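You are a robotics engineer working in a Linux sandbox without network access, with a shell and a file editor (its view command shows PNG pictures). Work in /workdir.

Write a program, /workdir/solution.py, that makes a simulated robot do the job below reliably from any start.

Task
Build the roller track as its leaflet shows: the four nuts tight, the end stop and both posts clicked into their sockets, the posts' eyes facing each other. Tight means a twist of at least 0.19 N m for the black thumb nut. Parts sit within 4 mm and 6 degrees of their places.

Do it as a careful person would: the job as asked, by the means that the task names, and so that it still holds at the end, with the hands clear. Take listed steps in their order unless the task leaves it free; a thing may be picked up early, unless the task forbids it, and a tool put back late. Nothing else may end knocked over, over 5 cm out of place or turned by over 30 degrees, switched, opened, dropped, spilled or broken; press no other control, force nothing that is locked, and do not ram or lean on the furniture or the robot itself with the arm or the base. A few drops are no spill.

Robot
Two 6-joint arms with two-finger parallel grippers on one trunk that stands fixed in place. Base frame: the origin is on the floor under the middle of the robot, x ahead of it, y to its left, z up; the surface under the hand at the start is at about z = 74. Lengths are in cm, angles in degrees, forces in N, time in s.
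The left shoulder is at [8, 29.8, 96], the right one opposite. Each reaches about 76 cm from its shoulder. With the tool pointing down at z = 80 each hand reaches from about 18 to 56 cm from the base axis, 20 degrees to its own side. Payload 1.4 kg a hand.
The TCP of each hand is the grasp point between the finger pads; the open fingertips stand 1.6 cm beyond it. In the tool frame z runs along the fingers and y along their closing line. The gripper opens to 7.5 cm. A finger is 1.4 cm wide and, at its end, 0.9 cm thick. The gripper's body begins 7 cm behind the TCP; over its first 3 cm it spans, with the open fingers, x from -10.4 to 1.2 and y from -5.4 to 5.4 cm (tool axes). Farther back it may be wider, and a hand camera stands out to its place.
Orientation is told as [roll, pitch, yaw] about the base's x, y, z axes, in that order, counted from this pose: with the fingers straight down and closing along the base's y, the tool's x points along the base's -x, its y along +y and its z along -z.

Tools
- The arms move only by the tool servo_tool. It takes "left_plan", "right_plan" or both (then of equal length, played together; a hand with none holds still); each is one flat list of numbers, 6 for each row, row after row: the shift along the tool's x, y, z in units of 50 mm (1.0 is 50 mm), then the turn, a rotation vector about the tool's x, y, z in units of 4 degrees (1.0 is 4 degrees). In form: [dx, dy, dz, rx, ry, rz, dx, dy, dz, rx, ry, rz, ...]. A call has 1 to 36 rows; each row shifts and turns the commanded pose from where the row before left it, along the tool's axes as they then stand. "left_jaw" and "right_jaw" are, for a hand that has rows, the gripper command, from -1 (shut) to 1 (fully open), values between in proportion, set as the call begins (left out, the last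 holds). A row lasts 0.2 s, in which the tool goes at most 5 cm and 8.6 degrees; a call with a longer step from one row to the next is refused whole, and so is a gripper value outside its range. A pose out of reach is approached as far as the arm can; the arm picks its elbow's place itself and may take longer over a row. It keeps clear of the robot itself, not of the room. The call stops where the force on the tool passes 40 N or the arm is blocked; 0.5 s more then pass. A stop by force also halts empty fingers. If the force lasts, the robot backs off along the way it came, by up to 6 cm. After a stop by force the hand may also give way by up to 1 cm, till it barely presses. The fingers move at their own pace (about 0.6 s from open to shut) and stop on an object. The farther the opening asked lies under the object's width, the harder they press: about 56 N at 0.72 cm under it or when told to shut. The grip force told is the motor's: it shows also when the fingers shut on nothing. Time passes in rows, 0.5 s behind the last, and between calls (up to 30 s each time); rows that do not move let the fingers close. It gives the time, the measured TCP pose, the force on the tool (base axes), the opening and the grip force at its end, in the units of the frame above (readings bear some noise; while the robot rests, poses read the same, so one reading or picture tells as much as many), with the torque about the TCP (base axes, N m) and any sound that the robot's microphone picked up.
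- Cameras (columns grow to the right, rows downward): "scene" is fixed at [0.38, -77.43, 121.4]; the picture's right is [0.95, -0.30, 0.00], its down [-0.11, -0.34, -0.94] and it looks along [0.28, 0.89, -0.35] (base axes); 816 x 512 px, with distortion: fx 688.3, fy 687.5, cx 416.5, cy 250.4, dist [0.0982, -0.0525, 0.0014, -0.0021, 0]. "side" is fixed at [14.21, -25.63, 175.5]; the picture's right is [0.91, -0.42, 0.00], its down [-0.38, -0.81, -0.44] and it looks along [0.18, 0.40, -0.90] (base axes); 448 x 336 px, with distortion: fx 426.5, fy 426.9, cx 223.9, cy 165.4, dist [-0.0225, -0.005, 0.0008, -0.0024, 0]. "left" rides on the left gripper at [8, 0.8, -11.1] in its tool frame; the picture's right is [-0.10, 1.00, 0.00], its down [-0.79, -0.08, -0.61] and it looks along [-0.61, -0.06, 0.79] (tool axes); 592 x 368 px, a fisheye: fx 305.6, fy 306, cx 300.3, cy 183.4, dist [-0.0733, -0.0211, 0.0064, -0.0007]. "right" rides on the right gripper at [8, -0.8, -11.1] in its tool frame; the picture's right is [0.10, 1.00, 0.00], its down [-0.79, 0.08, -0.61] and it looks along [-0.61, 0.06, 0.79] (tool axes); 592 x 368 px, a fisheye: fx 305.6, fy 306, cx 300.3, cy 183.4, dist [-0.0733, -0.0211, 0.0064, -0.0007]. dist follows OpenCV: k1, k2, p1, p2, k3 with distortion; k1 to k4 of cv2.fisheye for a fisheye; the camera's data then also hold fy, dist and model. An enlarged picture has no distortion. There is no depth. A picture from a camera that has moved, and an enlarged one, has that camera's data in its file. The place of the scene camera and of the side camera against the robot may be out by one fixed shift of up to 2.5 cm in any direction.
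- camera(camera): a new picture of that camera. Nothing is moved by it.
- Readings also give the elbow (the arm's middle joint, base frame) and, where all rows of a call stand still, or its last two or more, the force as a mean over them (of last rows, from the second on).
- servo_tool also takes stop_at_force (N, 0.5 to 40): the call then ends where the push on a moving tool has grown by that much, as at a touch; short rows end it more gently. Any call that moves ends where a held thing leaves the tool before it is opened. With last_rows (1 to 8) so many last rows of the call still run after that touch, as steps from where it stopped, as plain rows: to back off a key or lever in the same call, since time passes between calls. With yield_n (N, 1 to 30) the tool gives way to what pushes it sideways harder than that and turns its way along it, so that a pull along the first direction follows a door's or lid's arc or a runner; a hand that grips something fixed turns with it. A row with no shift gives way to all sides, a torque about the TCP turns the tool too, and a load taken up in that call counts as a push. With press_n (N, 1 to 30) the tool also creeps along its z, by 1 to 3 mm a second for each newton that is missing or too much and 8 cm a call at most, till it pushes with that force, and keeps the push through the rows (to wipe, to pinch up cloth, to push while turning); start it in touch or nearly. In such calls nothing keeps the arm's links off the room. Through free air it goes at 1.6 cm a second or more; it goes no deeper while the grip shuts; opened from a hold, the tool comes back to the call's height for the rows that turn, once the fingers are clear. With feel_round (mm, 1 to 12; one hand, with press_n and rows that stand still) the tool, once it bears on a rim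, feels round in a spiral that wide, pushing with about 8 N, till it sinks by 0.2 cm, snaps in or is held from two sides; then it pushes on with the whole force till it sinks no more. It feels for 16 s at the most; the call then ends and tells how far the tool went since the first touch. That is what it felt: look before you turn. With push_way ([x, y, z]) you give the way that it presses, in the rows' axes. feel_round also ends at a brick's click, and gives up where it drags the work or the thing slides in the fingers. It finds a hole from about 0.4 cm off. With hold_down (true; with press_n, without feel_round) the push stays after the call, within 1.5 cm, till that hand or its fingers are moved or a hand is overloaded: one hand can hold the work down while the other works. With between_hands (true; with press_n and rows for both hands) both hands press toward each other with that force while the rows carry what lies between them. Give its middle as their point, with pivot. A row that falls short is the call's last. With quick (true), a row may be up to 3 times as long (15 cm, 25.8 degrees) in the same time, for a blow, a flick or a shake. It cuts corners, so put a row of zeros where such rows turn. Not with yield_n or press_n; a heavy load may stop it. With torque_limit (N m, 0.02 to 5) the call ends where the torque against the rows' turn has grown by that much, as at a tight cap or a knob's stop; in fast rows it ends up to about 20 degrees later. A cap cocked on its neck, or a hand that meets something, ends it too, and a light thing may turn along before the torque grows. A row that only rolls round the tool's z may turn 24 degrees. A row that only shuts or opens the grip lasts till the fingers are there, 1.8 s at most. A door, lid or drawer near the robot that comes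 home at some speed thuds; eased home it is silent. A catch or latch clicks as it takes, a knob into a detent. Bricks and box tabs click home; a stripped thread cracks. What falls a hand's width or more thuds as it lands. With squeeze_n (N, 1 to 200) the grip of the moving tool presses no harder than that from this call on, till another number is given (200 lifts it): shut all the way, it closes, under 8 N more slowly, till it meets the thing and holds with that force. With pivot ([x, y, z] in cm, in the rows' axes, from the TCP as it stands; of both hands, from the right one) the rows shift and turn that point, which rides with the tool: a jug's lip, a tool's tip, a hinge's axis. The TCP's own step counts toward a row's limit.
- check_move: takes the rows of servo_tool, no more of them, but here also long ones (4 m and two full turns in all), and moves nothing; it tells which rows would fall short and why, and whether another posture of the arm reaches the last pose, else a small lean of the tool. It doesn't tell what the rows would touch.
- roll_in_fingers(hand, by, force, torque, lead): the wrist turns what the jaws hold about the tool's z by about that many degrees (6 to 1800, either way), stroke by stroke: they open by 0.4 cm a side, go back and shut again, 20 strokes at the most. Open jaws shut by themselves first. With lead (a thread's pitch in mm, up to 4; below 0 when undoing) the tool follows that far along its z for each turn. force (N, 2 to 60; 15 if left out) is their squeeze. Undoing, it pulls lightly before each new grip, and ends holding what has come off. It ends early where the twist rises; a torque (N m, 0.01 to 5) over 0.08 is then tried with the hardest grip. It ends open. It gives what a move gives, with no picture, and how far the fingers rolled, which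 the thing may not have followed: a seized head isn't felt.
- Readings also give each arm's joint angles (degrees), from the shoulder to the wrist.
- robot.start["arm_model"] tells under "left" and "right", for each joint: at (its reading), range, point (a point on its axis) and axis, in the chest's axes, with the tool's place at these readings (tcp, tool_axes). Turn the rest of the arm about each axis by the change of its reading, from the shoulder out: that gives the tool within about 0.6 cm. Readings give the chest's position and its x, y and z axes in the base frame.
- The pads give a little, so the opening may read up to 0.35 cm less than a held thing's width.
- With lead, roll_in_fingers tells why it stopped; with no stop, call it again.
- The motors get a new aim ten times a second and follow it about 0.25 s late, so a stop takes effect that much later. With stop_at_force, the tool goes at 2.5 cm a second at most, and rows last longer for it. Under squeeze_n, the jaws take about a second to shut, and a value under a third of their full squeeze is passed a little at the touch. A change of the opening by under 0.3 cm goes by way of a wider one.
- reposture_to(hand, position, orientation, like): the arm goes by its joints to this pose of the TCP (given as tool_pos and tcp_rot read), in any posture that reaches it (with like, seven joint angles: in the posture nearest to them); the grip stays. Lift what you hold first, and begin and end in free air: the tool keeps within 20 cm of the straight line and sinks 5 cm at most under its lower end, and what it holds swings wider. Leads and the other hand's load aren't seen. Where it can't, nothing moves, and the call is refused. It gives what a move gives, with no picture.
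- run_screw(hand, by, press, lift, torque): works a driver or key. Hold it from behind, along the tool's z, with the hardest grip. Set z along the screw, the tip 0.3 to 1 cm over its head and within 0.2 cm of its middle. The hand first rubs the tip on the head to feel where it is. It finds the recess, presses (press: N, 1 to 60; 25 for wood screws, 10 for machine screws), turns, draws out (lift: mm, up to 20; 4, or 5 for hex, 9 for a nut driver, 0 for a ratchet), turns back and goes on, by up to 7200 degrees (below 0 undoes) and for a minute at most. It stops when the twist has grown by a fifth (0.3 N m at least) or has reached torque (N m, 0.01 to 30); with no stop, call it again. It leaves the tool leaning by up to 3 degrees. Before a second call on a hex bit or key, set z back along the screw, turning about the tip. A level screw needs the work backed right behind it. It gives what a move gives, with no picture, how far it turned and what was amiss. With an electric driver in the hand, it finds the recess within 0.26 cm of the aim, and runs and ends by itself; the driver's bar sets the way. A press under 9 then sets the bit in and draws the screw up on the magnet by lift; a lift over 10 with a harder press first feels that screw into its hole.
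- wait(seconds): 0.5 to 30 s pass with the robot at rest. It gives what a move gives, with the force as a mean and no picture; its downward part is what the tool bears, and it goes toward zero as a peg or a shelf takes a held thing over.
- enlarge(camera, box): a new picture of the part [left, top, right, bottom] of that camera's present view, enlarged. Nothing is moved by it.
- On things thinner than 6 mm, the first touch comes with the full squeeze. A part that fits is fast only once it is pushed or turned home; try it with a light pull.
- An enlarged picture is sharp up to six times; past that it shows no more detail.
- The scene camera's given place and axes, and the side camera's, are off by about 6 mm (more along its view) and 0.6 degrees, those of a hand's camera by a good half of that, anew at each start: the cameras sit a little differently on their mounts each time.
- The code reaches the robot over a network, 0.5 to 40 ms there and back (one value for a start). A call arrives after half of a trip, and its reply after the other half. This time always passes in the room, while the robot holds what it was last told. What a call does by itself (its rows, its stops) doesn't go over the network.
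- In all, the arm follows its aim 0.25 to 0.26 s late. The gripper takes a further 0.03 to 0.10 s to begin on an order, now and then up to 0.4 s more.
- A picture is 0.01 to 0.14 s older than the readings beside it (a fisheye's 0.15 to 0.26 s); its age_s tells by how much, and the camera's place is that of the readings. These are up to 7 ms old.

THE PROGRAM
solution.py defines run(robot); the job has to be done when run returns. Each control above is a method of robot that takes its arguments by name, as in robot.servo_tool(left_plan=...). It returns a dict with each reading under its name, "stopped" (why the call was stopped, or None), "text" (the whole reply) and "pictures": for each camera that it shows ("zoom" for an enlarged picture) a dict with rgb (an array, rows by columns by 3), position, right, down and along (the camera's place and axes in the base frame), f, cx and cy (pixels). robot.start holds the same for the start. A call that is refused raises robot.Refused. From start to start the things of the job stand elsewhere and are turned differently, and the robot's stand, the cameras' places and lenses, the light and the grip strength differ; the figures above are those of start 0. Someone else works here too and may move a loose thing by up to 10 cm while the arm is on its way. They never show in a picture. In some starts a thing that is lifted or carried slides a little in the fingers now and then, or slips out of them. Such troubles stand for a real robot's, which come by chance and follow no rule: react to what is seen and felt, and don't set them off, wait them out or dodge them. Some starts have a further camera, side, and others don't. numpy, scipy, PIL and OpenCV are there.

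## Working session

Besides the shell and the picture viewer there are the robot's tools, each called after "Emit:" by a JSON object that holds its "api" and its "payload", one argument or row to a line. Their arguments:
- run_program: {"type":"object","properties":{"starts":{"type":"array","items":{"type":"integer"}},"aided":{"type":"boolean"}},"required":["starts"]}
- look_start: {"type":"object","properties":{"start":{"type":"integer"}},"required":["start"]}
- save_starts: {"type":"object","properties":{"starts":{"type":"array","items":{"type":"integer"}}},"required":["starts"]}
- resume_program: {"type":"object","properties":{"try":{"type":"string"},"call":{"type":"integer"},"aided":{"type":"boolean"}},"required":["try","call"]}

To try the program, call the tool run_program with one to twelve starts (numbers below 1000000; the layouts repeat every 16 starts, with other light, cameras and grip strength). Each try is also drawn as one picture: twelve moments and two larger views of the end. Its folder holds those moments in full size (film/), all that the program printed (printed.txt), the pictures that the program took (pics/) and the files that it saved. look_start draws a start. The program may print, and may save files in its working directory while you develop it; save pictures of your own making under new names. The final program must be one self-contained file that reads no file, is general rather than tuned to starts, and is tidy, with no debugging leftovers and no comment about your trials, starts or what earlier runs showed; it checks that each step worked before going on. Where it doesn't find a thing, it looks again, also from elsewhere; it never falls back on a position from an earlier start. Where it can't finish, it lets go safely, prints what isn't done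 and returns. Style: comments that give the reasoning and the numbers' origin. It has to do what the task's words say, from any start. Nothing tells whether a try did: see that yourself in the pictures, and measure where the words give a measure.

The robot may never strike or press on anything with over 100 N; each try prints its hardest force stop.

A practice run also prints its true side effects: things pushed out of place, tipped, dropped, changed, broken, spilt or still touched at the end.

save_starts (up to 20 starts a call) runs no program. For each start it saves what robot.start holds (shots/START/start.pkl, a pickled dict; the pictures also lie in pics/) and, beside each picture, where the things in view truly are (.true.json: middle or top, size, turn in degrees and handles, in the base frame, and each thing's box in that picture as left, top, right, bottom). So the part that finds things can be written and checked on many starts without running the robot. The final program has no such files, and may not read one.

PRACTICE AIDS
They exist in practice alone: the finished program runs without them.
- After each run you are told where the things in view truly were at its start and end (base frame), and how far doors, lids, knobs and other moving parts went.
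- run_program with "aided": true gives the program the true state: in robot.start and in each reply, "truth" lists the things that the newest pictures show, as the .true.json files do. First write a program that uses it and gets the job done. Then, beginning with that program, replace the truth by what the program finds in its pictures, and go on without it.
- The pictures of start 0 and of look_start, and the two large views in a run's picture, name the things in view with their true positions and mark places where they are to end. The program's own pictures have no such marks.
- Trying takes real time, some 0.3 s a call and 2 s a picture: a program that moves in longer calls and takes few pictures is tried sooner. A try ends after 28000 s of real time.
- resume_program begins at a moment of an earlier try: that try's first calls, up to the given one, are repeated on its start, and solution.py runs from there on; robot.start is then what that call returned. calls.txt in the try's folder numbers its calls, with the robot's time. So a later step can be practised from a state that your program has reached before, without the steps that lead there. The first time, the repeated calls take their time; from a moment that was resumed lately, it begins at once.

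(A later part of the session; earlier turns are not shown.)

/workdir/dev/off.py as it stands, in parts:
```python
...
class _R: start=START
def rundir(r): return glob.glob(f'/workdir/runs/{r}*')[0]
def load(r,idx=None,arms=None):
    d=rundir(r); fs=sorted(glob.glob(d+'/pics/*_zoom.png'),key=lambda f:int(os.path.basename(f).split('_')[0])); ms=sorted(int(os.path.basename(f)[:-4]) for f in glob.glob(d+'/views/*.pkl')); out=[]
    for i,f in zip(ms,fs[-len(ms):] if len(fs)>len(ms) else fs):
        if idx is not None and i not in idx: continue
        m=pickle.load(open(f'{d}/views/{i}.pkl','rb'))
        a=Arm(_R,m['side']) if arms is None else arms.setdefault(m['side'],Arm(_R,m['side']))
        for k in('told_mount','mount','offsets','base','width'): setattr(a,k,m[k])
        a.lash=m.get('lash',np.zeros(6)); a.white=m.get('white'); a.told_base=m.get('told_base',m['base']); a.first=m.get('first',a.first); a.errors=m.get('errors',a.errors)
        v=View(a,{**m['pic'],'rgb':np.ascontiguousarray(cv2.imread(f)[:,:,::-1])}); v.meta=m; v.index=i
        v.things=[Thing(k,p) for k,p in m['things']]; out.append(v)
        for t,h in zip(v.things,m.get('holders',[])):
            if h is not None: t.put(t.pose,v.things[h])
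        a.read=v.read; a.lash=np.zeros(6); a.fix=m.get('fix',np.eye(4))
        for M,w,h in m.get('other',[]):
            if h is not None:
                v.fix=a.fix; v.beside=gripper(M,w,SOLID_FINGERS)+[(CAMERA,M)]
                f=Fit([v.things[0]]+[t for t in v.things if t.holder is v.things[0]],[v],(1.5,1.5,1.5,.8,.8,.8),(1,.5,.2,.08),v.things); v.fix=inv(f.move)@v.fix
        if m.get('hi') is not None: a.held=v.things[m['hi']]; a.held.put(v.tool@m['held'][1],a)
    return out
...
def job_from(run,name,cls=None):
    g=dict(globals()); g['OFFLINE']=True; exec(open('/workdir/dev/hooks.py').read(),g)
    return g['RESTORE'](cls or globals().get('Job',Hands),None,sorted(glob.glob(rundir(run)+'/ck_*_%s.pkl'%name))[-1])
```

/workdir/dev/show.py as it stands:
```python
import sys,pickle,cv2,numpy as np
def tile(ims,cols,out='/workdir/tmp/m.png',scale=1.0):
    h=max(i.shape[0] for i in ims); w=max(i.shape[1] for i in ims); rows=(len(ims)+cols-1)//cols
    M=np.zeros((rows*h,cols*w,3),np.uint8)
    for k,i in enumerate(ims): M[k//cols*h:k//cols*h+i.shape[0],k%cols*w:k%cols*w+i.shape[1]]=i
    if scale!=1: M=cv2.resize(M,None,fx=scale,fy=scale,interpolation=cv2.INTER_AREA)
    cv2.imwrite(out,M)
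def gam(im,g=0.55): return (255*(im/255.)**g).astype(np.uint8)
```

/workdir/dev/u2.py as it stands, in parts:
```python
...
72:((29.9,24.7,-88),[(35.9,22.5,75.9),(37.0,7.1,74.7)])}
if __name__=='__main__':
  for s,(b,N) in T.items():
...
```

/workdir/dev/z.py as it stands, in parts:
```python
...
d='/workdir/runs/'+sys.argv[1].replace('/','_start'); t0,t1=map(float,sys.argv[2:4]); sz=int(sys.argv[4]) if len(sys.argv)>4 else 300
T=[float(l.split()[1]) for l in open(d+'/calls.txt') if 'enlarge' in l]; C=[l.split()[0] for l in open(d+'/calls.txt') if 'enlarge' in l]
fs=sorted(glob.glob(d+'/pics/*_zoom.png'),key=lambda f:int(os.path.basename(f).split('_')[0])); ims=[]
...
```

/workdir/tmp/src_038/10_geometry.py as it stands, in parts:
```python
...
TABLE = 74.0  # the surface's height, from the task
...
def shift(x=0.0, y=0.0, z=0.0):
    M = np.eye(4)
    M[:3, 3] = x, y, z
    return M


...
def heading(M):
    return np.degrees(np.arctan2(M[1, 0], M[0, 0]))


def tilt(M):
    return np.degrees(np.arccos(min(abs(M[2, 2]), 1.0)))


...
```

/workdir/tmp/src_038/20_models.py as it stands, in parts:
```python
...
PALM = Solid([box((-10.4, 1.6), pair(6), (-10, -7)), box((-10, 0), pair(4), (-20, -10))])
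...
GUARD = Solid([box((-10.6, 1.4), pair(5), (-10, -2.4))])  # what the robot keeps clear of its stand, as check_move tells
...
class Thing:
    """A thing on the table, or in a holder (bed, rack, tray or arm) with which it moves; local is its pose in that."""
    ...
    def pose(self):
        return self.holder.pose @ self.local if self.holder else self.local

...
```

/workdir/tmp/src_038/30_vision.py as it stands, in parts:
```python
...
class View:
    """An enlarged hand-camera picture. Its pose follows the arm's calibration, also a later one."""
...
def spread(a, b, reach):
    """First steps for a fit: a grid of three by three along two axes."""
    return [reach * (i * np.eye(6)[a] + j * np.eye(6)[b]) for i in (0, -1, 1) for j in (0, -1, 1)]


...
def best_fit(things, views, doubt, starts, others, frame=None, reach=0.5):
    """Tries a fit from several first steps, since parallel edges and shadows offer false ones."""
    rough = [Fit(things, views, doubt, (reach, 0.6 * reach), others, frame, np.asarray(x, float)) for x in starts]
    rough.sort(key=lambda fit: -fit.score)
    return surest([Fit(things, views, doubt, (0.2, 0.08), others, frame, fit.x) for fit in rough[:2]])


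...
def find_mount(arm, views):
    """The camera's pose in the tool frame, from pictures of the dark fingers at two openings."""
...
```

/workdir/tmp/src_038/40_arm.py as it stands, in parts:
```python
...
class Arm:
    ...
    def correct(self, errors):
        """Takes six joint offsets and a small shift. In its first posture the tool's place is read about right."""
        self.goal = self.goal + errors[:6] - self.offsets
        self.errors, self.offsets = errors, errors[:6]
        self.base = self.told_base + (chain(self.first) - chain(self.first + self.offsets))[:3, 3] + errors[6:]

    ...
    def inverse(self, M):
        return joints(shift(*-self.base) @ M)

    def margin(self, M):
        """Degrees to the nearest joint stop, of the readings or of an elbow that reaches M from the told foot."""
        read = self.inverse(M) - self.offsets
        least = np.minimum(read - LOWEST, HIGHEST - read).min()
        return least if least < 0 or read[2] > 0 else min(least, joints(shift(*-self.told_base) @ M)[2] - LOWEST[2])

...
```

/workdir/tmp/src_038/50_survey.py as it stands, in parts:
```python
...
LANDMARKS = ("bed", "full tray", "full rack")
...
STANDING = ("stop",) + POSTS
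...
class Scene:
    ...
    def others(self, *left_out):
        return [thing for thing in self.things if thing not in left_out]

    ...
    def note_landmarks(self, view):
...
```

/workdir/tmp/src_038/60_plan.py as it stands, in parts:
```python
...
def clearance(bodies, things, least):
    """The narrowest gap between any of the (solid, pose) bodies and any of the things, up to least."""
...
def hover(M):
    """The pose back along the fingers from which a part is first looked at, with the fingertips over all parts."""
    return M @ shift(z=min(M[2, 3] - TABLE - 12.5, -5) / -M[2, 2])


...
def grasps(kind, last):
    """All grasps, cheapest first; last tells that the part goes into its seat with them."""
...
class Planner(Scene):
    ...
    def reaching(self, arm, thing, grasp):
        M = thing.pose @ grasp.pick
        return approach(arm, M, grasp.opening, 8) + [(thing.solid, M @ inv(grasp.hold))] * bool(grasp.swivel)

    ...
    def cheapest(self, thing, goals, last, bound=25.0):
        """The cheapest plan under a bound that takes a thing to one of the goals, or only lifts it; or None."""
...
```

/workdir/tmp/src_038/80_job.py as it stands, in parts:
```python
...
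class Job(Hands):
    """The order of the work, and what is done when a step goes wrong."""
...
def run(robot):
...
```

View /workdir/tmp/m1.png

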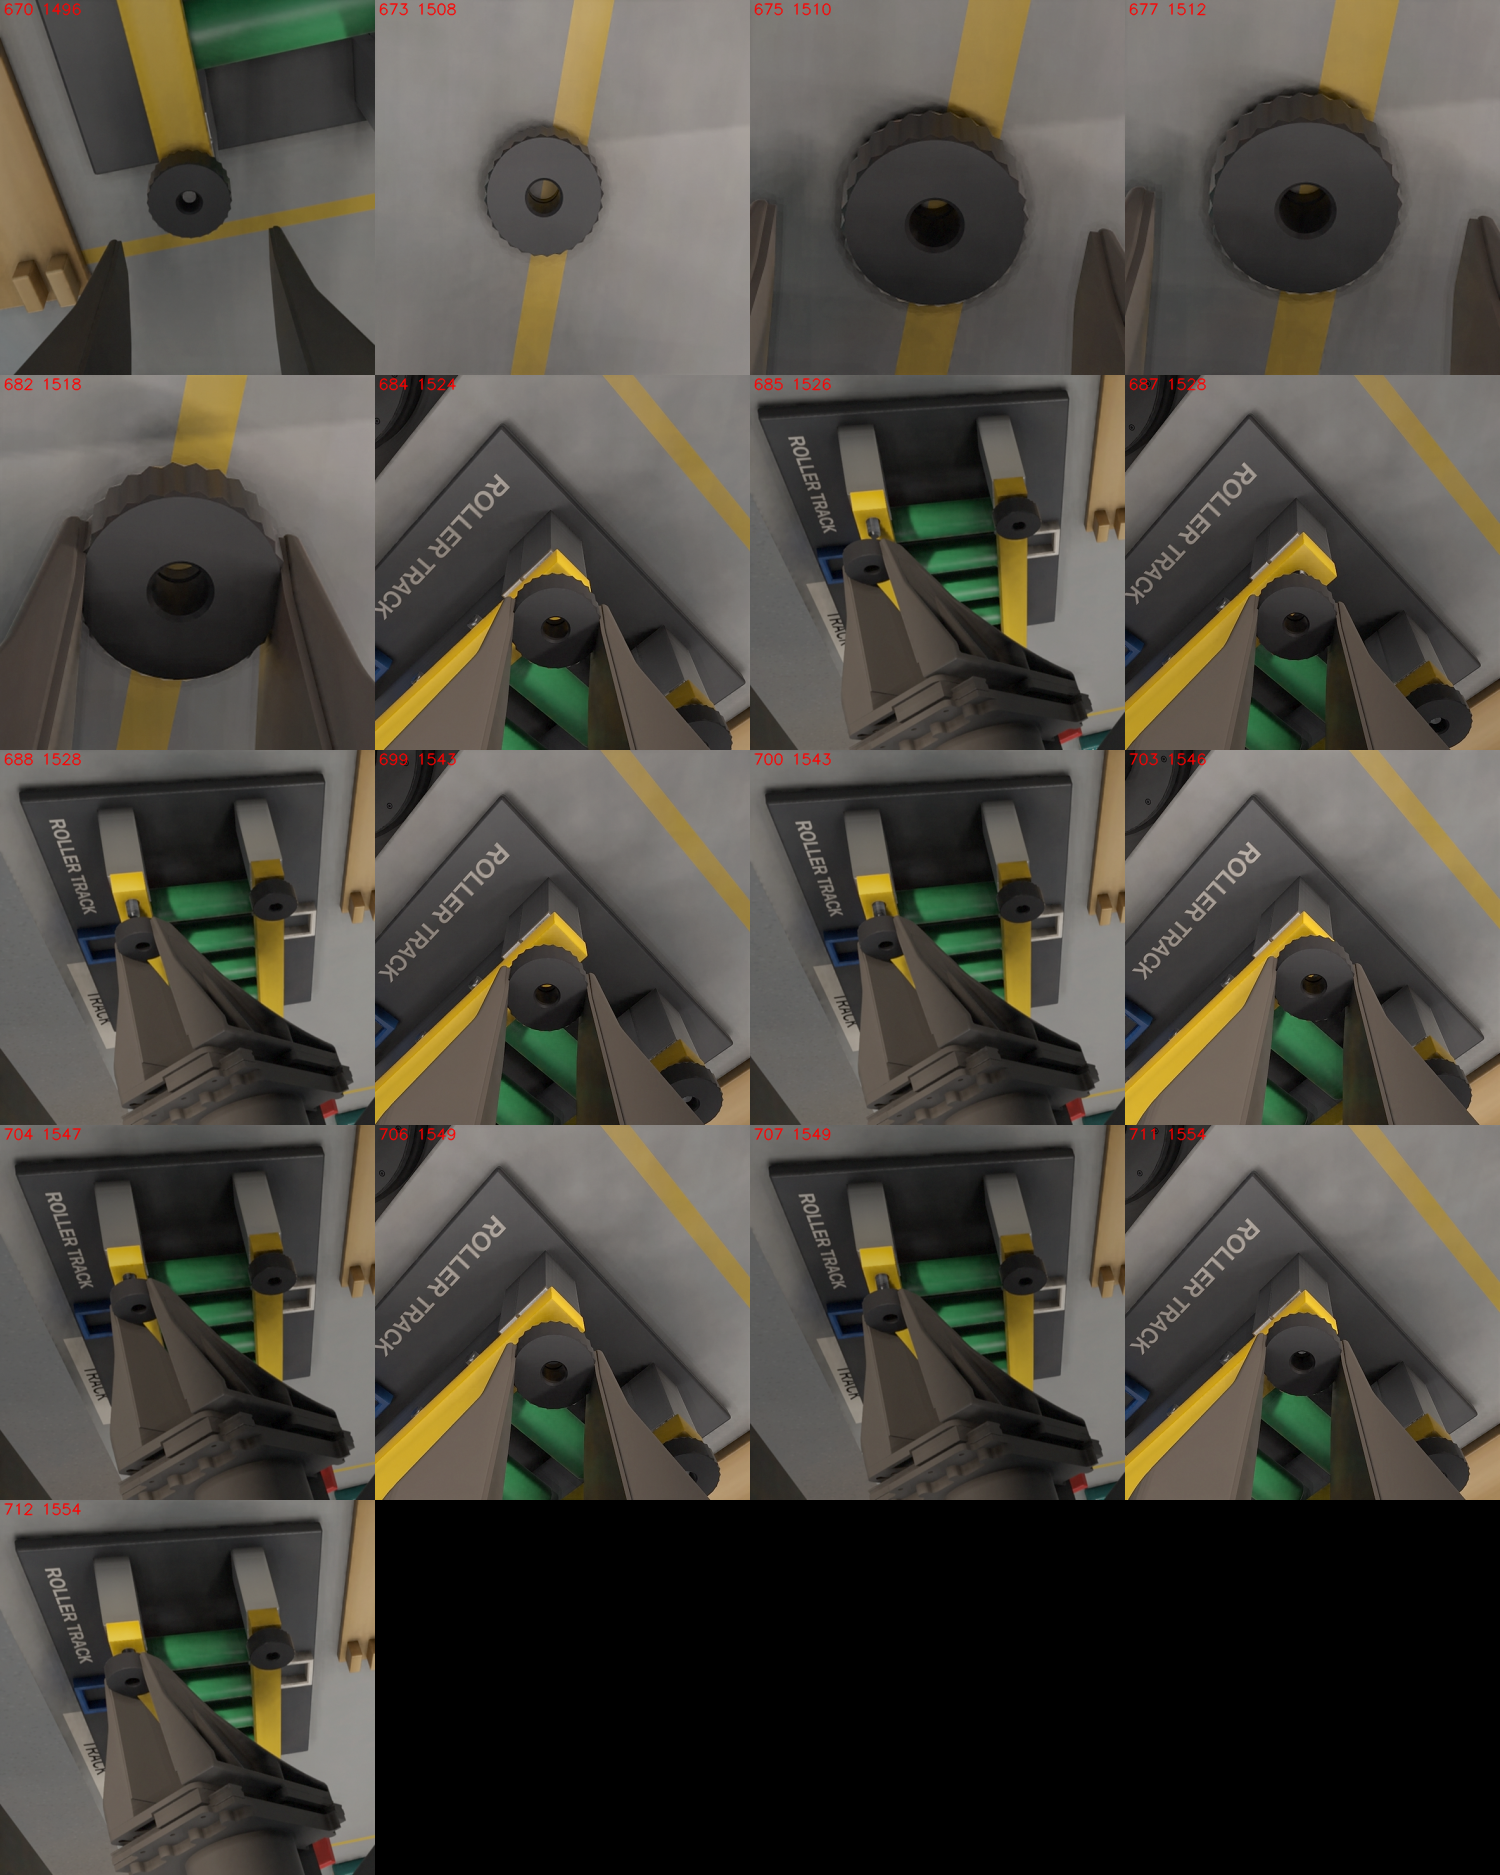

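View /workdir/tmp/m.png

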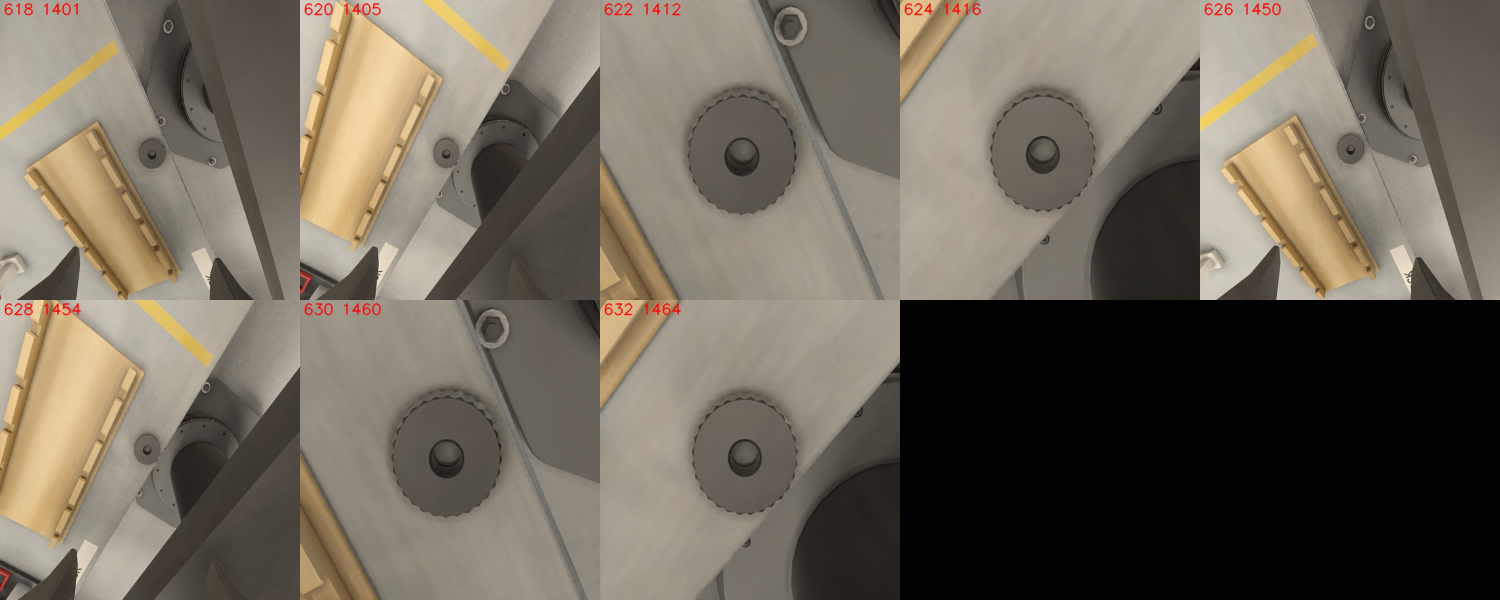

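```bash
cd /workdir/dev && grep -n "PLAN nut" ../runs/032_start64/log.txt | cut -c1-200; grep -n "calib" ../runs/032_start64/log.txt | tail -1| cut -c1-200; cat > rp.py <<'EOF'
from off import *
import json
class Stop(Exception): pass
class Fake:
    def __init__(s,n): s.start=pickle.load(open('/workdir/shots/%d/start.pkl'%n,'rb'))
def pics(run):
    d='/workdir/runs/'+run.replace('/','_start'); L=[l.split() for l in open(d+'/calls.txt') if 'enlarge' in l]
    fs=sorted(glob.glob(d+'/pics/*_zoom.png'),key=lambda f:int(os.path.basename(f).split('_')[0]))
    return {int(l[0]):f for l,f in zip(L,fs)}
def pic(f): return {**json.load(open(f[:-3]+'json')),'rgb':np.ascontiguousarray(cv2.imread(f)[:,:,::-1])}
def view(arm,f,width):
    arm.width=width; arm.lash=np.zeros(6); v=View(arm,pic(f)); arm.read=v.read; return v
def calibrated(run):
    "repeats the survey's first part from the pictures of a try"
    n=int(run.split('/')[1]); fn='/workdir/tmp/cal_%d.pkl'%n; job=Job(Fake(n)); P=pics(run); fs=list(P.values())
    if os.path.exists(fn):
        S,job.places=pickle.load(open(fn,'rb'))
        for a,(e,m,w) in zip(job.arms,S): a.correct(e); a.mount=m; a.white=w
    else:
        it=iter(fs)
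        for arm in job.arms:
            for k in range(4):
                v=view(arm,next(it),7.5)
                if arm.mount is arm.told_mount:
                    m=find_mount(arm,[view(arm,next(it),w) for w in (1.0,6.0)]); arm.mount=arm.mount if m is None else m
                job.note_landmarks(v)
            arm.white=np.median([v.white for v in job.views[-4:]],0)
            for k in range(2): job.note_landmarks(view(arm,next(it),7.5))
        pickle.dump(([(a.errors,a.mount,a.white) for a in job.arms],job.places),open(fn,'wb'))
    job.bed,tray,rack=(Thing(k.split()[-1],job.places[k]) for k in LANDMARKS); job.things=[job.bed,tray,rack,job.stand]
    return job,P
if __name__=='__main__':
    job,P=calibrated(sys.argv[1]); print([(t.kind,t.middle,heading(t.pose)) for t in job.things]); print([(a.errors,a.base) for a in job.arms])
EOF
python3 rp.py 038/80 | tail -3 & python3 rp.py 038/76 | tail -3; wait
```

```text
342:[593.8 v131] PLAN nut left 1.12 [39.87  8.75 74.7 ] [-0.16 -0.06  2.  ] tilt 6 lean 6 6 0 0 
402:[873.1 v144] PLAN nut left 1.00 [ 39.99 -10.99  74.7 ] [0.   0.   1.95] tilt 0 lean 6 1 6 0 
463:[1146.7 v157] PLAN nut left 2.94 [ 42.15 -16.48  74.7 ] [-0.35  0.61  2.05] tilt 26 lean 27 27 6 0 
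521:[1422.5 v170] PLAN nut left 3.49 [21.97 -5.8  74.7 ] [0.16 0.88 2.01] tilt 34 lean 34 34 -6 0 [44.  13.5]
532:[1484.1 v175] PLAN nut left 0.31 [43.9  13.32 74.79] [0.   0.   1.95] tilt 0 lean 0 1 0 0 
548:[1522.6 v182] PLAN nut left 0.05 [45.08 13.09 74.77] [0.   0.   1.95] tilt 0 lean 0 1 0 0 
23:[70.9 v15] calib [ 0.06 -0.51 -0.32  5.8   0.86 -3.64  0.02  0.08  0.07] [ 0.05 -0.48 -0.09  0.34 -1.77 -0.68 -0.02 -0.08 -0.3 ] res [1.  0.8 1.4 1.1 1.8 2.1 1.4 1.4 1.2 1.1 1.4 2.5 1.1 1.7 1.4]
calib [-0.02 -0.38  0.23  5.17  0.79 -3.57  0.02  0.11 -0.  ] [ 0.06 -0.47 -0.09  0.3  -1.67 -0.81 -0.02 -0.11 -0.36] res [1.4 0.8 1.9 1.6 2.3 1.7 1.6 2.4 1.7 1.6 2.1 2.6 1.2 2.1 1.6]
[('bed', array([31.3 , 27.43, 77.9 ]), np.float64(-94.98868530323345)), ('tray', array([29.27, -0.97, 75.25]), np.float64(90.06238209138508)), ('rack', array([52.89, 29.54, 75.09]), np.float64(69.34986168502876)), ('stand', array([10.2,  0. , 82.5]), np.float64(0.0))]
[(array([-0.02, -0.38,  0.23,  5.17,  0.79, -3.57,  0.02,  0.11, -0.  ]), array([ 8.21, 29.28, 95.41])), (array([ 0.06, -0.47, -0.09,  0.3 , -1.67, -0.81, -0.02, -0.11, -0.36]), array([  6.22, -29.77,  95.32]))]
calib [-0.1  -0.66 -0.43 -3.09  0.66  0.22 -0.03 -0.32  0.  ] [ 0.02 -0.38 -0.32 -3.6   0.4  -5.12  0.03  1.27 -0.29] res [0.6 0.7 1.  1.6 1.5 0.8 0.5 1.9 0.6 1.9 1.4 1.3 0.9 1.1 1.3 1.9 1.3]
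[('bed', array([32.78, 14.16, 77.9 ]), np.float64(-88.01003966279289)), ('tray', array([ 28.46, -10.72,  75.25]), np.float64(92.11914429622327)), ('rack', array([51.36, 21.37, 75.09]), np.float64(108.46312283626239)), ('stand', array([10.2,  0. , 82.5]), np.float64(0.0))]
[(array([-0.1 , -0.66, -0.43, -3.09,  0.66,  0.22, -0.03, -0.32,  0.  ]), array([ 4.62, 30.27, 95.7 ])), (array([ 0.02, -0.38, -0.32, -3.6 ,  0.4 , -5.12,  0.03,  1.27, -0.29]), array([  4.69, -30.07,  95.54]))]
```

```bash
cd /workdir/dev && cat > v1.py <<'EOF'
from rp import *
def scene():
    job,P=calibrated('038/80'); old=job_from('032_start64','nut11')
    for t in old.things:
        if t.kind in('leaflet','panel','box') or t.kind in STANDING: job.things.append(t)
        elif t.holder is old.bed: job.things.append(Thing(t.kind,t.local,job.bed))
    job.leaflet,job.area=old.leaflet,old.area
    nut=Thing('nut',shift(21.8,-5.7,TABLE)); job.things.append(nut); return job,nut,P
if __name__=='__main__':
    job,nut,P=scene()
    for arm in job.arms:
        for c in (618,622,624):
            if (pic(P[c])['position'][1]<0)==(arm.side=='right') or 1:
                v=view(arm,P[c],7.5); f=best_fit([nut],[v],(1,1,.05,.2,.2,.01),spread(0,1,.8),[]); print(arm.side,c,f.pose[:3,3],f.score)
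    for x in (22.2,22,21.8,21.6,21.4,21):
        nut.local=shift(x,-5.7,TABLE); t=time.time(); p=job.cheapest(nut,None,False,25); print(x,p and (p.cost,p.arm.side,tilt(p.grasp.pick),heading(p.grasp.pick),p.grasp.roll),time.time()-t)
    nut.local=shift(21.6,-5.7,TABLE); R=[]
    for g,arm in itertools.product(grasps('nut',False),job.arms):
        M=nut.pose@g.pick; m=min(arm.margin(M),arm.margin(hover(M)))
        if m>-8:
            B=job.reaching(arm,nut,g); R.append((min(m,10),arm.margin(M),clearance([(GUARD,M) for s,M in B if s is PALM],[job.stand],3),clearance(B,[job.stand],3),clearance(B,job.others(nut,job.stand),3),arm.side,tilt(M),heading(M),g.roll,arm.inverse(M)-arm.offsets,arm.inverse(hover(M))-arm.offsets))
    R.sort(key=lambda r:-min(r[0]/5,r[2],r[3],r[4]))
    for r in R[:14]: print(*[round(float(x),1) if isinstance(x,float) else x for x in r])
EOF
python3 v1.py
```

```text
left 618 [22.67 -4.64 74.  ] 0.1700777017829341
left 622 [22.58 -4.81 74.01] 0.15385682396090708
left 624 [22.13 -4.9  73.99] 0.18252730506896994
right 618 [21.97 -5.46 74.  ] 0.6445440387320713
right 622 [21.95 -5.6  74.04] 0.7775592407014773
right 624 [21.86 -5.46 74.01] 0.7805586283395792
22.2 None 3.1401708126068115
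22 None 3.147678852081299
21.8 (7.381446863203015, 'left', 28.45961263398673, 85.79030295464302, -12) 3.585569381713867
21.6 (6.714614413380552, 'left', 35.81397553502042, 87.98299580400925, -12) 3.690748453140259
21.4 (6.896467403297296, 'left', 35.81397553502042, 87.98299580400925, -12) 4.3949196338653564
21 (6.727266542575045, 'right', 16.908050477499742, -162.53042558028645, -12) 3.5482001304626465
10 30.0 0.6 0.3 0.2 right 37.6 -111.2 17 [ 40.86  17.9   54.96 -92.15  34.4   28.86] [ 23.6   -3.89  47.34 -50.96  38.52  49.32]
10 45.2 0.6 0.3 0.2 left 37.6 111.2 -17 [ -57.93   27.8    39.76 -100.9   -26.55   -6.65] [-46.51   3.08  41.66 -72.53 -31.49 -18.34]
10 60.6 0.7 0.9 0.2 left 28.5 85.8 -12 [-60.59  33.35  24.44 -76.87 -25.79 -29.91] [-52.41  17.67  20.42 -53.29 -27.51 -38.8 ]
10 48.1 0.3 0.4 0.2 right 21.5 -83.9 12 [ 50.1   25.25  36.93 -64.89  23.    48.18] [ 42.56  11.78  27.16 -38.69  23.19  56.28]
10 62.5 0.6 0.3 0.2 left 21.5 103.9 -12 [-62.69  33.92  22.51 -75.7  -17.09  -9.77] [-57.63  17.63  19.92 -55.32 -18.27 -14.91]
10 64.0 0.3 0.4 0.2 left 21.5 83.9 -12 [-62.95  37.4   15.77 -66.   -20.91 -30.17] [-57.19  24.69   9.67 -45.05 -21.59 -36.28]
10 42.3 0.7 0.9 0.2 right 28.5 -85.8 12 [ 46.25  22.43  42.74 -71.99  29.31  49.98] [ 35.26   7.37  33.12 -41.45  30.11  62.4 ]
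10 42.2 0.6 0.3 0.2 right 21.5 -103.9 12 [ 49.15  21.86  42.79 -74.42  20.82  27.99] [ 41.7    4.44  35.79 -47.34  21.95  35.82]
10 54.6 0.8 0.7 0.2 left 30.7 108.1 -17 [-59.14  30.88  30.42 -86.51 -24.47  -9.05] [-50.68  11.73  29.47 -62.66 -27.13 -17.91]
10 37.6 0.8 0.7 0.2 right 30.7 -108.1 17 [ 43.79  20.4   47.44 -80.61  29.76  29.73] [ 31.62   2.17  39.83 -48.07  31.81  43.47]
10 46.7 0.2 0.7 0.2 right 18.0 -81.8 17 [ 53.45  34.42  22.84 -48.7   17.69  47.57] [ 48.77  26.11   9.29 -25.54  16.96  52.37]
10 43.0 0.2 0.7 0.2 left 18.0 81.8 -17 [-64.46  48.22  -3.16 -45.04 -18.09 -31.82] [-60.33  42.17 -16.85 -24.03 -17.68 -36.13]
10 64.2 0.7 0.5 0.1 left 16.9 102.5 -12 [-63.54  38.06  14.65 -66.16 -15.5  -10.52] [-59.43  24.76   9.6  -46.73 -16.06 -14.74]
10 48.3 0.7 0.5 0.1 right 16.9 -102.5 12 [ 51.01  25.45  36.71 -66.89  17.84  27.76] [ 45.37  10.66  28.54 -42.29  18.25  33.62]
```

```bash
cd /workdir; wc -l src/*.py; cat src/40_arm.py
```

```text
   182 src/10_geometry.py
   168 src/20_models.py
   267 src/30_vision.py
   190 src/35_search.py
   268 src/40_arm.py
   333 src/50_survey.py
   563 src/60_plan.py
   427 src/70_hands.py
   122 src/80_job.py
  2520 total
# --------------------------------------------------------------------------------------------------------------- arms
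# Link lengths and ranges are those of robot.start["arm_model"], with all joints counted from the upright upper arm
# and the hanging hand: swing, shoulder, elbow, wrist pitch, wrist roll, hand turn. The elbow is kept 9 degrees short of
# its stop, because a nearly straight arm falls centimetres short of where it is read to be.

LOWEST, HIGHEST = np.array([-148, -88, -57, -178, -88, -118]), np.array([148, 118, 85, -2, 88, 118])
UPPER_ARM, FOREARM, WRIST = 26.4, (24.5, 0, 6), 7.4
DOWN = Ry(180)
HAND = shift(-4.4, 0, -16.63) @ DOWN
# How far a joint's aim must lead before friction lets it go: some three quarters of what slow to-and-fro moves show,
# since too much lead makes corrections overshoot.
SLACK = np.array([0.03, 0.15, 0.06, 0.35, 0.35, 0.42])
STIFFNESS = np.array([250, 250, 200, 15, 9, 8])  # N m for each radian that a joint trails its aim
LASH = np.array([0.13, 0.04, 0.02, 0.04, 0.07, 0.05])  # how far pictures show each link to trail its motor's reading


def hand_pose(x, y, z, yaw=0.0, pitch=0.0):
    """Fingers down, the camera behind them as seen along yaw; a negative pitch leans the fingertips forward."""
    return shift(x, y, z) @ Rz(yaw) @ Ry(pitch) @ DOWN


def picture_pose(picture):
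    u, _, v = np.linalg.svd(np.c_[picture["right"], picture["down"], picture["along"]])
    M = shift(*picture["position"])
    M[:3, :3] = u @ v
    return M


def chain(q):
    """The tool's pose from the foot of the arm."""
    return (Rz(q[0]) @ shift(2) @ Ry(q[1]) @ shift(z=UPPER_ARM) @ Ry(q[2]) @ shift(*FOREARM)
            @ Ry(q[3]) @ shift(z=-WRIST) @ Rx(q[4]) @ Rz(q[5]) @ HAND)


def joints(M):
    """The inverse of chain, elbow up. Beyond reach the elbow comes out past its stop."""
    E = M @ inv(HAND)
    p = E[:3, 3]
    swing = np.degrees(np.arctan2(p[1], p[0]))
    R = Rz(-swing) @ E
    pitch = np.arctan2(R[0, 2], R[2, 2])
    roll, spin = np.arcsin(np.clip(-R[1, 2], -1, 1)), np.arctan2(R[1, 0], R[1, 1])
    out, up = np.hypot(p[0], p[1]) - 2 + WRIST * np.sin(pitch), p[2] + WRIST * np.cos(pitch)
    a, b = UPPER_ARM, norm(FOREARM)
    cosine = (out ** 2 + up ** 2 - a * a - b * b) / (2 * a * b)
    bend = np.arccos(max(cosine, -1)) if cosine < 1 else 1 - cosine
    shoulder = np.arctan2(out, up) - np.arctan2(b * np.sin(bend), a + b * np.cos(bend))
    elbow = bend - np.arctan2(FOREARM[0], FOREARM[2])
    return np.r_[swing, np.degrees([shoulder, elbow, pitch - shoulder - elbow, roll, spin])]


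class Arm:
    """One arm in true coordinates: offsets turn the motors' readings into the joints' real angles.

    told is the tool's pose as it is read, counted from the told place of the arm's foot; base is the foot's true place.
    """

    def __init__(self, robot, side):
        self.robot, self.side = robot, side
        self.told_base = np.array(robot.start["chest position"]) + (6, 30 if side == "left" else -30, 0)
        self.base, self.offsets, self.errors = self.told_base, np.zeros(6), np.zeros(9)
        picture = robot.start["pictures"].get(side) or robot.camera(camera=side)["pictures"][side]
        self.lens = {key: picture[key] for key in ("f", "fy", "cx", "cy", "dist")}
        self.frame = picture["rgb"].shape[1::-1]
        self.read, self.lash, self.white, self.heard = None, np.zeros(6), None, ""
        self.note(robot.start)
        self.restart()
        self.first = self.q
        self.told_mount = inv(shift(*self.told_base) @ self.told) @ picture_pose(picture)
        self.mount = self.told_mount
        self.held, self.span, self.fix = None, 0.0, np.eye(4)

    def correct(self, errors):
        """Takes six joint offsets and a small shift. In its first posture the tool's place is read about right."""
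        self.goal = self.goal + errors[:6] - self.offsets
        self.errors, self.offsets = errors, errors[:6]
        self.base = self.told_base + (chain(self.first) - chain(self.first + self.offsets))[:3, 3] + errors[6:]

    def forward(self, q):
        return shift(*self.base) @ chain(q)

    def inverse(self, M):
        return joints(shift(*-self.base) @ M)

    def margin(self, M):
        """Degrees to the nearest joint stop, of the readings or of an elbow that reaches M from the told foot."""
        read = self.inverse(M) - self.offsets
        least = np.minimum(read - LOWEST, HIGHEST - read).min()
        return least if least < 0 or read[2] > 0 else min(least, joints(shift(*-self.told_base) @ M)[2] - LOWEST[2])

    def note(self, reply):
        self.told = shift(*(reply[self.side + "_tool_pos"] - self.told_base))
        self.told[:3, :3] = Rotation.from_euler("xyz", reply[self.side + "_tcp_rot"], degrees=True).as_matrix()
        self.told = self.told @ DOWN
        before, self.read = self.read, joints(self.told)
        if before is not None:
            self.lash = np.clip(self.lash + before - self.read, -LASH, LASH)
        self.width, self.force = reply[self.side + "_width"], np.array(reply[self.side + "_ft_force"])
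        self.torque = np.array(reply[self.side + "_torque"])
        self.reply, self.heard = reply, self.heard + str(reply.get("heard", ""))

    @property
    def q(self):
        return self.read + self.lash + self.offsets

    @property
    def pose(self):
        return self.forward(self.q)

    def restart(self):
        """After a stop the robot takes up its aim from where the arm stands."""
        self.aim, self.goal, self.slack = self.told, self.q, -self.lash
        self.bias = self.miss = np.zeros(6)

    def rebase(self):
        """Takes the aim anew from the readings after a move through free air, when each joint trails by its slack.

        Rows are steps from the robot's aim, so a degree of error in it grows to half a cm within 30 cm.
        """
        self.goal = self.q
        self.bias = self.miss = np.zeros(6)
        self.aim = chain(self.goal - self.offsets + self.slack)

    def play(self, path, rest=3, width=None, **options):
        """Runs through joint angles, one row each, and tells whether it got to the end."""
        rows = []
        for q in path:
            self.slack = np.clip(self.slack + 6 * (q - self.goal), -SLACK - LASH, SLACK + LASH)
            self.goal = q
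            aim = chain(q - self.offsets + self.slack + self.bias)
            x = twist(inv(self.aim) @ aim)
            parts = int(max(norm(x[:3]) / 4.8, norm(x[3:]) / 8.3)) + 1  # a row takes 5 cm and 8.6 degrees at most
            for M in [self.aim @ step(x * (i + 1) / parts) for i in range(parts)]:
                rows.append(twist(inv(self.aim) @ M) / (5, 5, 5, 4, 4, 4))
                self.aim = M
        rows += [np.zeros(6)] * rest
        if width is not None and not self.held:
            options[self.side + "_jaw"] = float(np.clip(width / 3.75 - 1, -1, 1))
        for i in range(0, len(rows), 36):
            self.note(self.robot.servo_tool(**{self.side + "_plan": np.ravel(rows[i:i + 36]).tolist()}, **options))
            if self.reply["stopped"] or "as far as the arm can" in self.reply["text"]:
                self.restart()
            if self.held and ("left the tool" in self.reply["text"] or self.width < self.span - 0.45):
                raise Astray(self.held, "slipped out of the fingers")
            if self.reply["stopped"] or "as far as the arm can" in self.reply["text"]:
                return False
        return True

    def line(self, A, B, pace=1.0):
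        """Joint angles along a straight line, in steps of pace cm or three times as many degrees."""
        x = twist(inv(A) @ B)
        n = int(max(norm(x[:3]), norm(x[3:]) / 3) / pace) + 1
        return [self.inverse(A @ step(x * (i + 1) / n)) for i in range(n)]

    def slide(self, M, pace=1.0, **options):
        if self.margin(M) < -12:
            raise Trouble("a move is out of reach")
        return self.play(self.line(self.forward(self.goal), M, pace), **options)

    def jaws(self, width, rest=4, **options):
        self.play([], rest, width, **options)

    def bodies(self, M, width):
        return gripper(M, width, SOLID_FINGERS) + [(CAMERA, M)]

    def raised(self, q, floor):
        """The posture near q in which hand and load are above floor(points); at long reach it draws in and leans."""
        for _ in range(12):
            M = self.forward(q)
            P = [apply(W, solid.corners) for solid, W in self.bodies(M, 6)]
            P = np.vstack(P + ([apply(M @ self.held.local, self.held.solid.bounds)] if self.held else []))
            lack = np.max(floor(P) - P[:, 2])
            if lack < 0.05:
                break
            M = shift(z=min(lack, 3)) @ M
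            inward = shift(*apply(Rz(q[0]), (-0.3, 0, 0)))
            for _ in range(20):
                if self.inverse(M)[2] > min(q[2], LOWEST[2] + 10):
                    break
                M = inward @ M
            q = self.inverse(M)
            q[3] = min(q[3], HIGHEST[3] + self.offsets[3] - 3)
        return q

    def travel(self, M, floor, rest=4, **options):
        """Goes up, across above floor, and down to M."""
        start, end = self.goal, self.inverse(M)
        if self.margin(M) < -12:
            raise Trouble("a place is out of reach")
        a, b = self.raised(start, floor), self.raised(end, floor)
        way = [start] + self.line(self.forward(start), self.forward(a), 2)
        way += [self.raised(a + (b - a) * t, floor) for t in np.linspace(0, 1, 13)[1:]]
        way = np.array(way + self.line(self.forward(b), M, 2))
        moves = np.array([twist(inv(self.forward(p)) @ self.forward(q)) for p, q in zip(way, way[1:])])
        rows = np.r_[0, np.cumsum(np.maximum(norm(moves[:, :3]) / 3.5, norm(moves[:, 3:]) / 7.5) + 1e-6)]
        n = int(rows[-1]) + 3  # easing in and out takes a row at each end
        speed = np.minimum(np.minimum(np.arange(n) + 1, n - np.arange(n)), 3)
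        at = np.cumsum(speed) / speed.sum() * rows[-1]
        self.bias = np.zeros(6)
        if not self.play(np.array([np.interp(at, rows, joint) for joint in way.T]).T, rest, **options):
            raise Trouble("the arm was stopped on its way: %s" % (self.reply["stopped"] or "out of reach"))
        LOG("   miss", self.goal - self.q)
        self.rebase()

    def back_off(self, distance=4.0):
        """Draws the hand back along its fingers."""
        self.slide(self.pose @ shift(z=-distance), 1.5)
        self.rebase()

    def jacobian(self, q, point):
        """How far a point of the tool frame goes for each degree of each joint, one row for a joint."""
        return np.array([apply(self.forward(q + 0.1 * e), point) - apply(self.forward(q), point)
                         for e in np.eye(6)]) / 0.1

    def bear(self, M, point, forces):
        """Stays at M while a point of the tool frame bears on something with these forces, one row each.

        Aiming lower would not do: the wrist is so soft that it would tilt, and push sideways by up to half as much.
        """
        q = self.inverse(M)
        lead = np.degrees(np.degrees(np.array(forces) @ self.jacobian(q, point).T / 100) / STIFFNESS)
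        return self.play(q + lead)

    def nudge(self, M, point, sharp, above=0.0, **options):
        """One step from where the arm is read to be, to bring a point of the tool frame above its place under M.

        Friction makes small moves of the wrist uncertain. So wrist joints that are within sharp degrees are aimed at
        the middle of the band in which it holds them, and the stiff first three joints make up for them.
        """
        now, q, place = self.q, self.inverse(M), apply(M, point) + (0, 0, above)
        q[3:] = np.where(abs(q - now)[3:] < sharp, now[3:], q[3:])
        for _ in range(2):
            J = self.jacobian(q, point)[:3]
            q[:3] += np.linalg.solve(J @ J.T + 1e-4 * np.eye(3), J @ (place - apply(self.forward(q), point)))
        miss = self.goal - now
        crept = (self.slack == 0) & (abs(miss) > 0.12)  # so its aim has wandered to the edge of the band
        gain = np.where(miss * self.miss < 0, 0.5, 1)  # a joint that has overshot would swing to and fro
        self.bias = np.clip(self.bias + gain * (miss + crept * np.sign(miss) * SLACK), -1.5, 1.5)
        self.goal, self.slack, self.miss = now, np.zeros(6), miss
        return self.play([q], **options)

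    def settle(self, M, point, within, sharp, above=0.0, tries=4):
        for _ in range(tries):
            off = apply(self.pose, point) - apply(M, point) - (0, 0, above)
            if norm(off) < within and abs(self.inverse(M) - self.q)[3:].max() < 1.5 * sharp:
                break
            self.nudge(M, point, sharp, above)

    def zoom(self, u, v, half):
        """An undistorted picture of the square about the direction (u, v, 1) of the hand camera."""
        lens = self.lens
        ends = np.array([[[u - half, v], [u + half, v]]], float)
        K = np.array([[lens["f"], 0, lens["cx"]], [0, lens["fy"], lens["cy"]], [0, 0, 1]], float)
        x, y = cv2.fisheye.distortPoints(ends, K, np.array(lens["dist"][:4], float))[0].T
        middle = np.clip(y.mean(), 6, self.frame[1] - 6)  # a flat box is filled out to a square, even past the frame
        frame = [max(x[0], 0), middle - 5, min(x[1], self.frame[0]), middle + 5]
        return View(self, self.robot.enlarge(camera=self.side, box=[int(round(b)) for b in frame])["pictures"]["zoom"])

    def look(self, points, spare=1.0):
        """A picture of these points, and of spare cm round them."""
        P = apply(inv(self.pose @ self.mount), points)
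        depth = np.maximum(P[:, 2:], 4)
        low, high = ((P[:, :2] - spare) / depth).min(0), ((P[:, :2] + spare) / depth).max(0)
        low, high = np.clip(low, (-1, -1.4), (0.6, 0)), np.clip(high, (-0.6, -1), (1, 0.35))  # the palm hides v > 0.35
        middle = np.maximum((low + high) / 2, (-1, -0.64))
        return self.zoom(*middle, np.clip(np.r_[middle - low, high - middle].max(), 0.14, 0.85))
```

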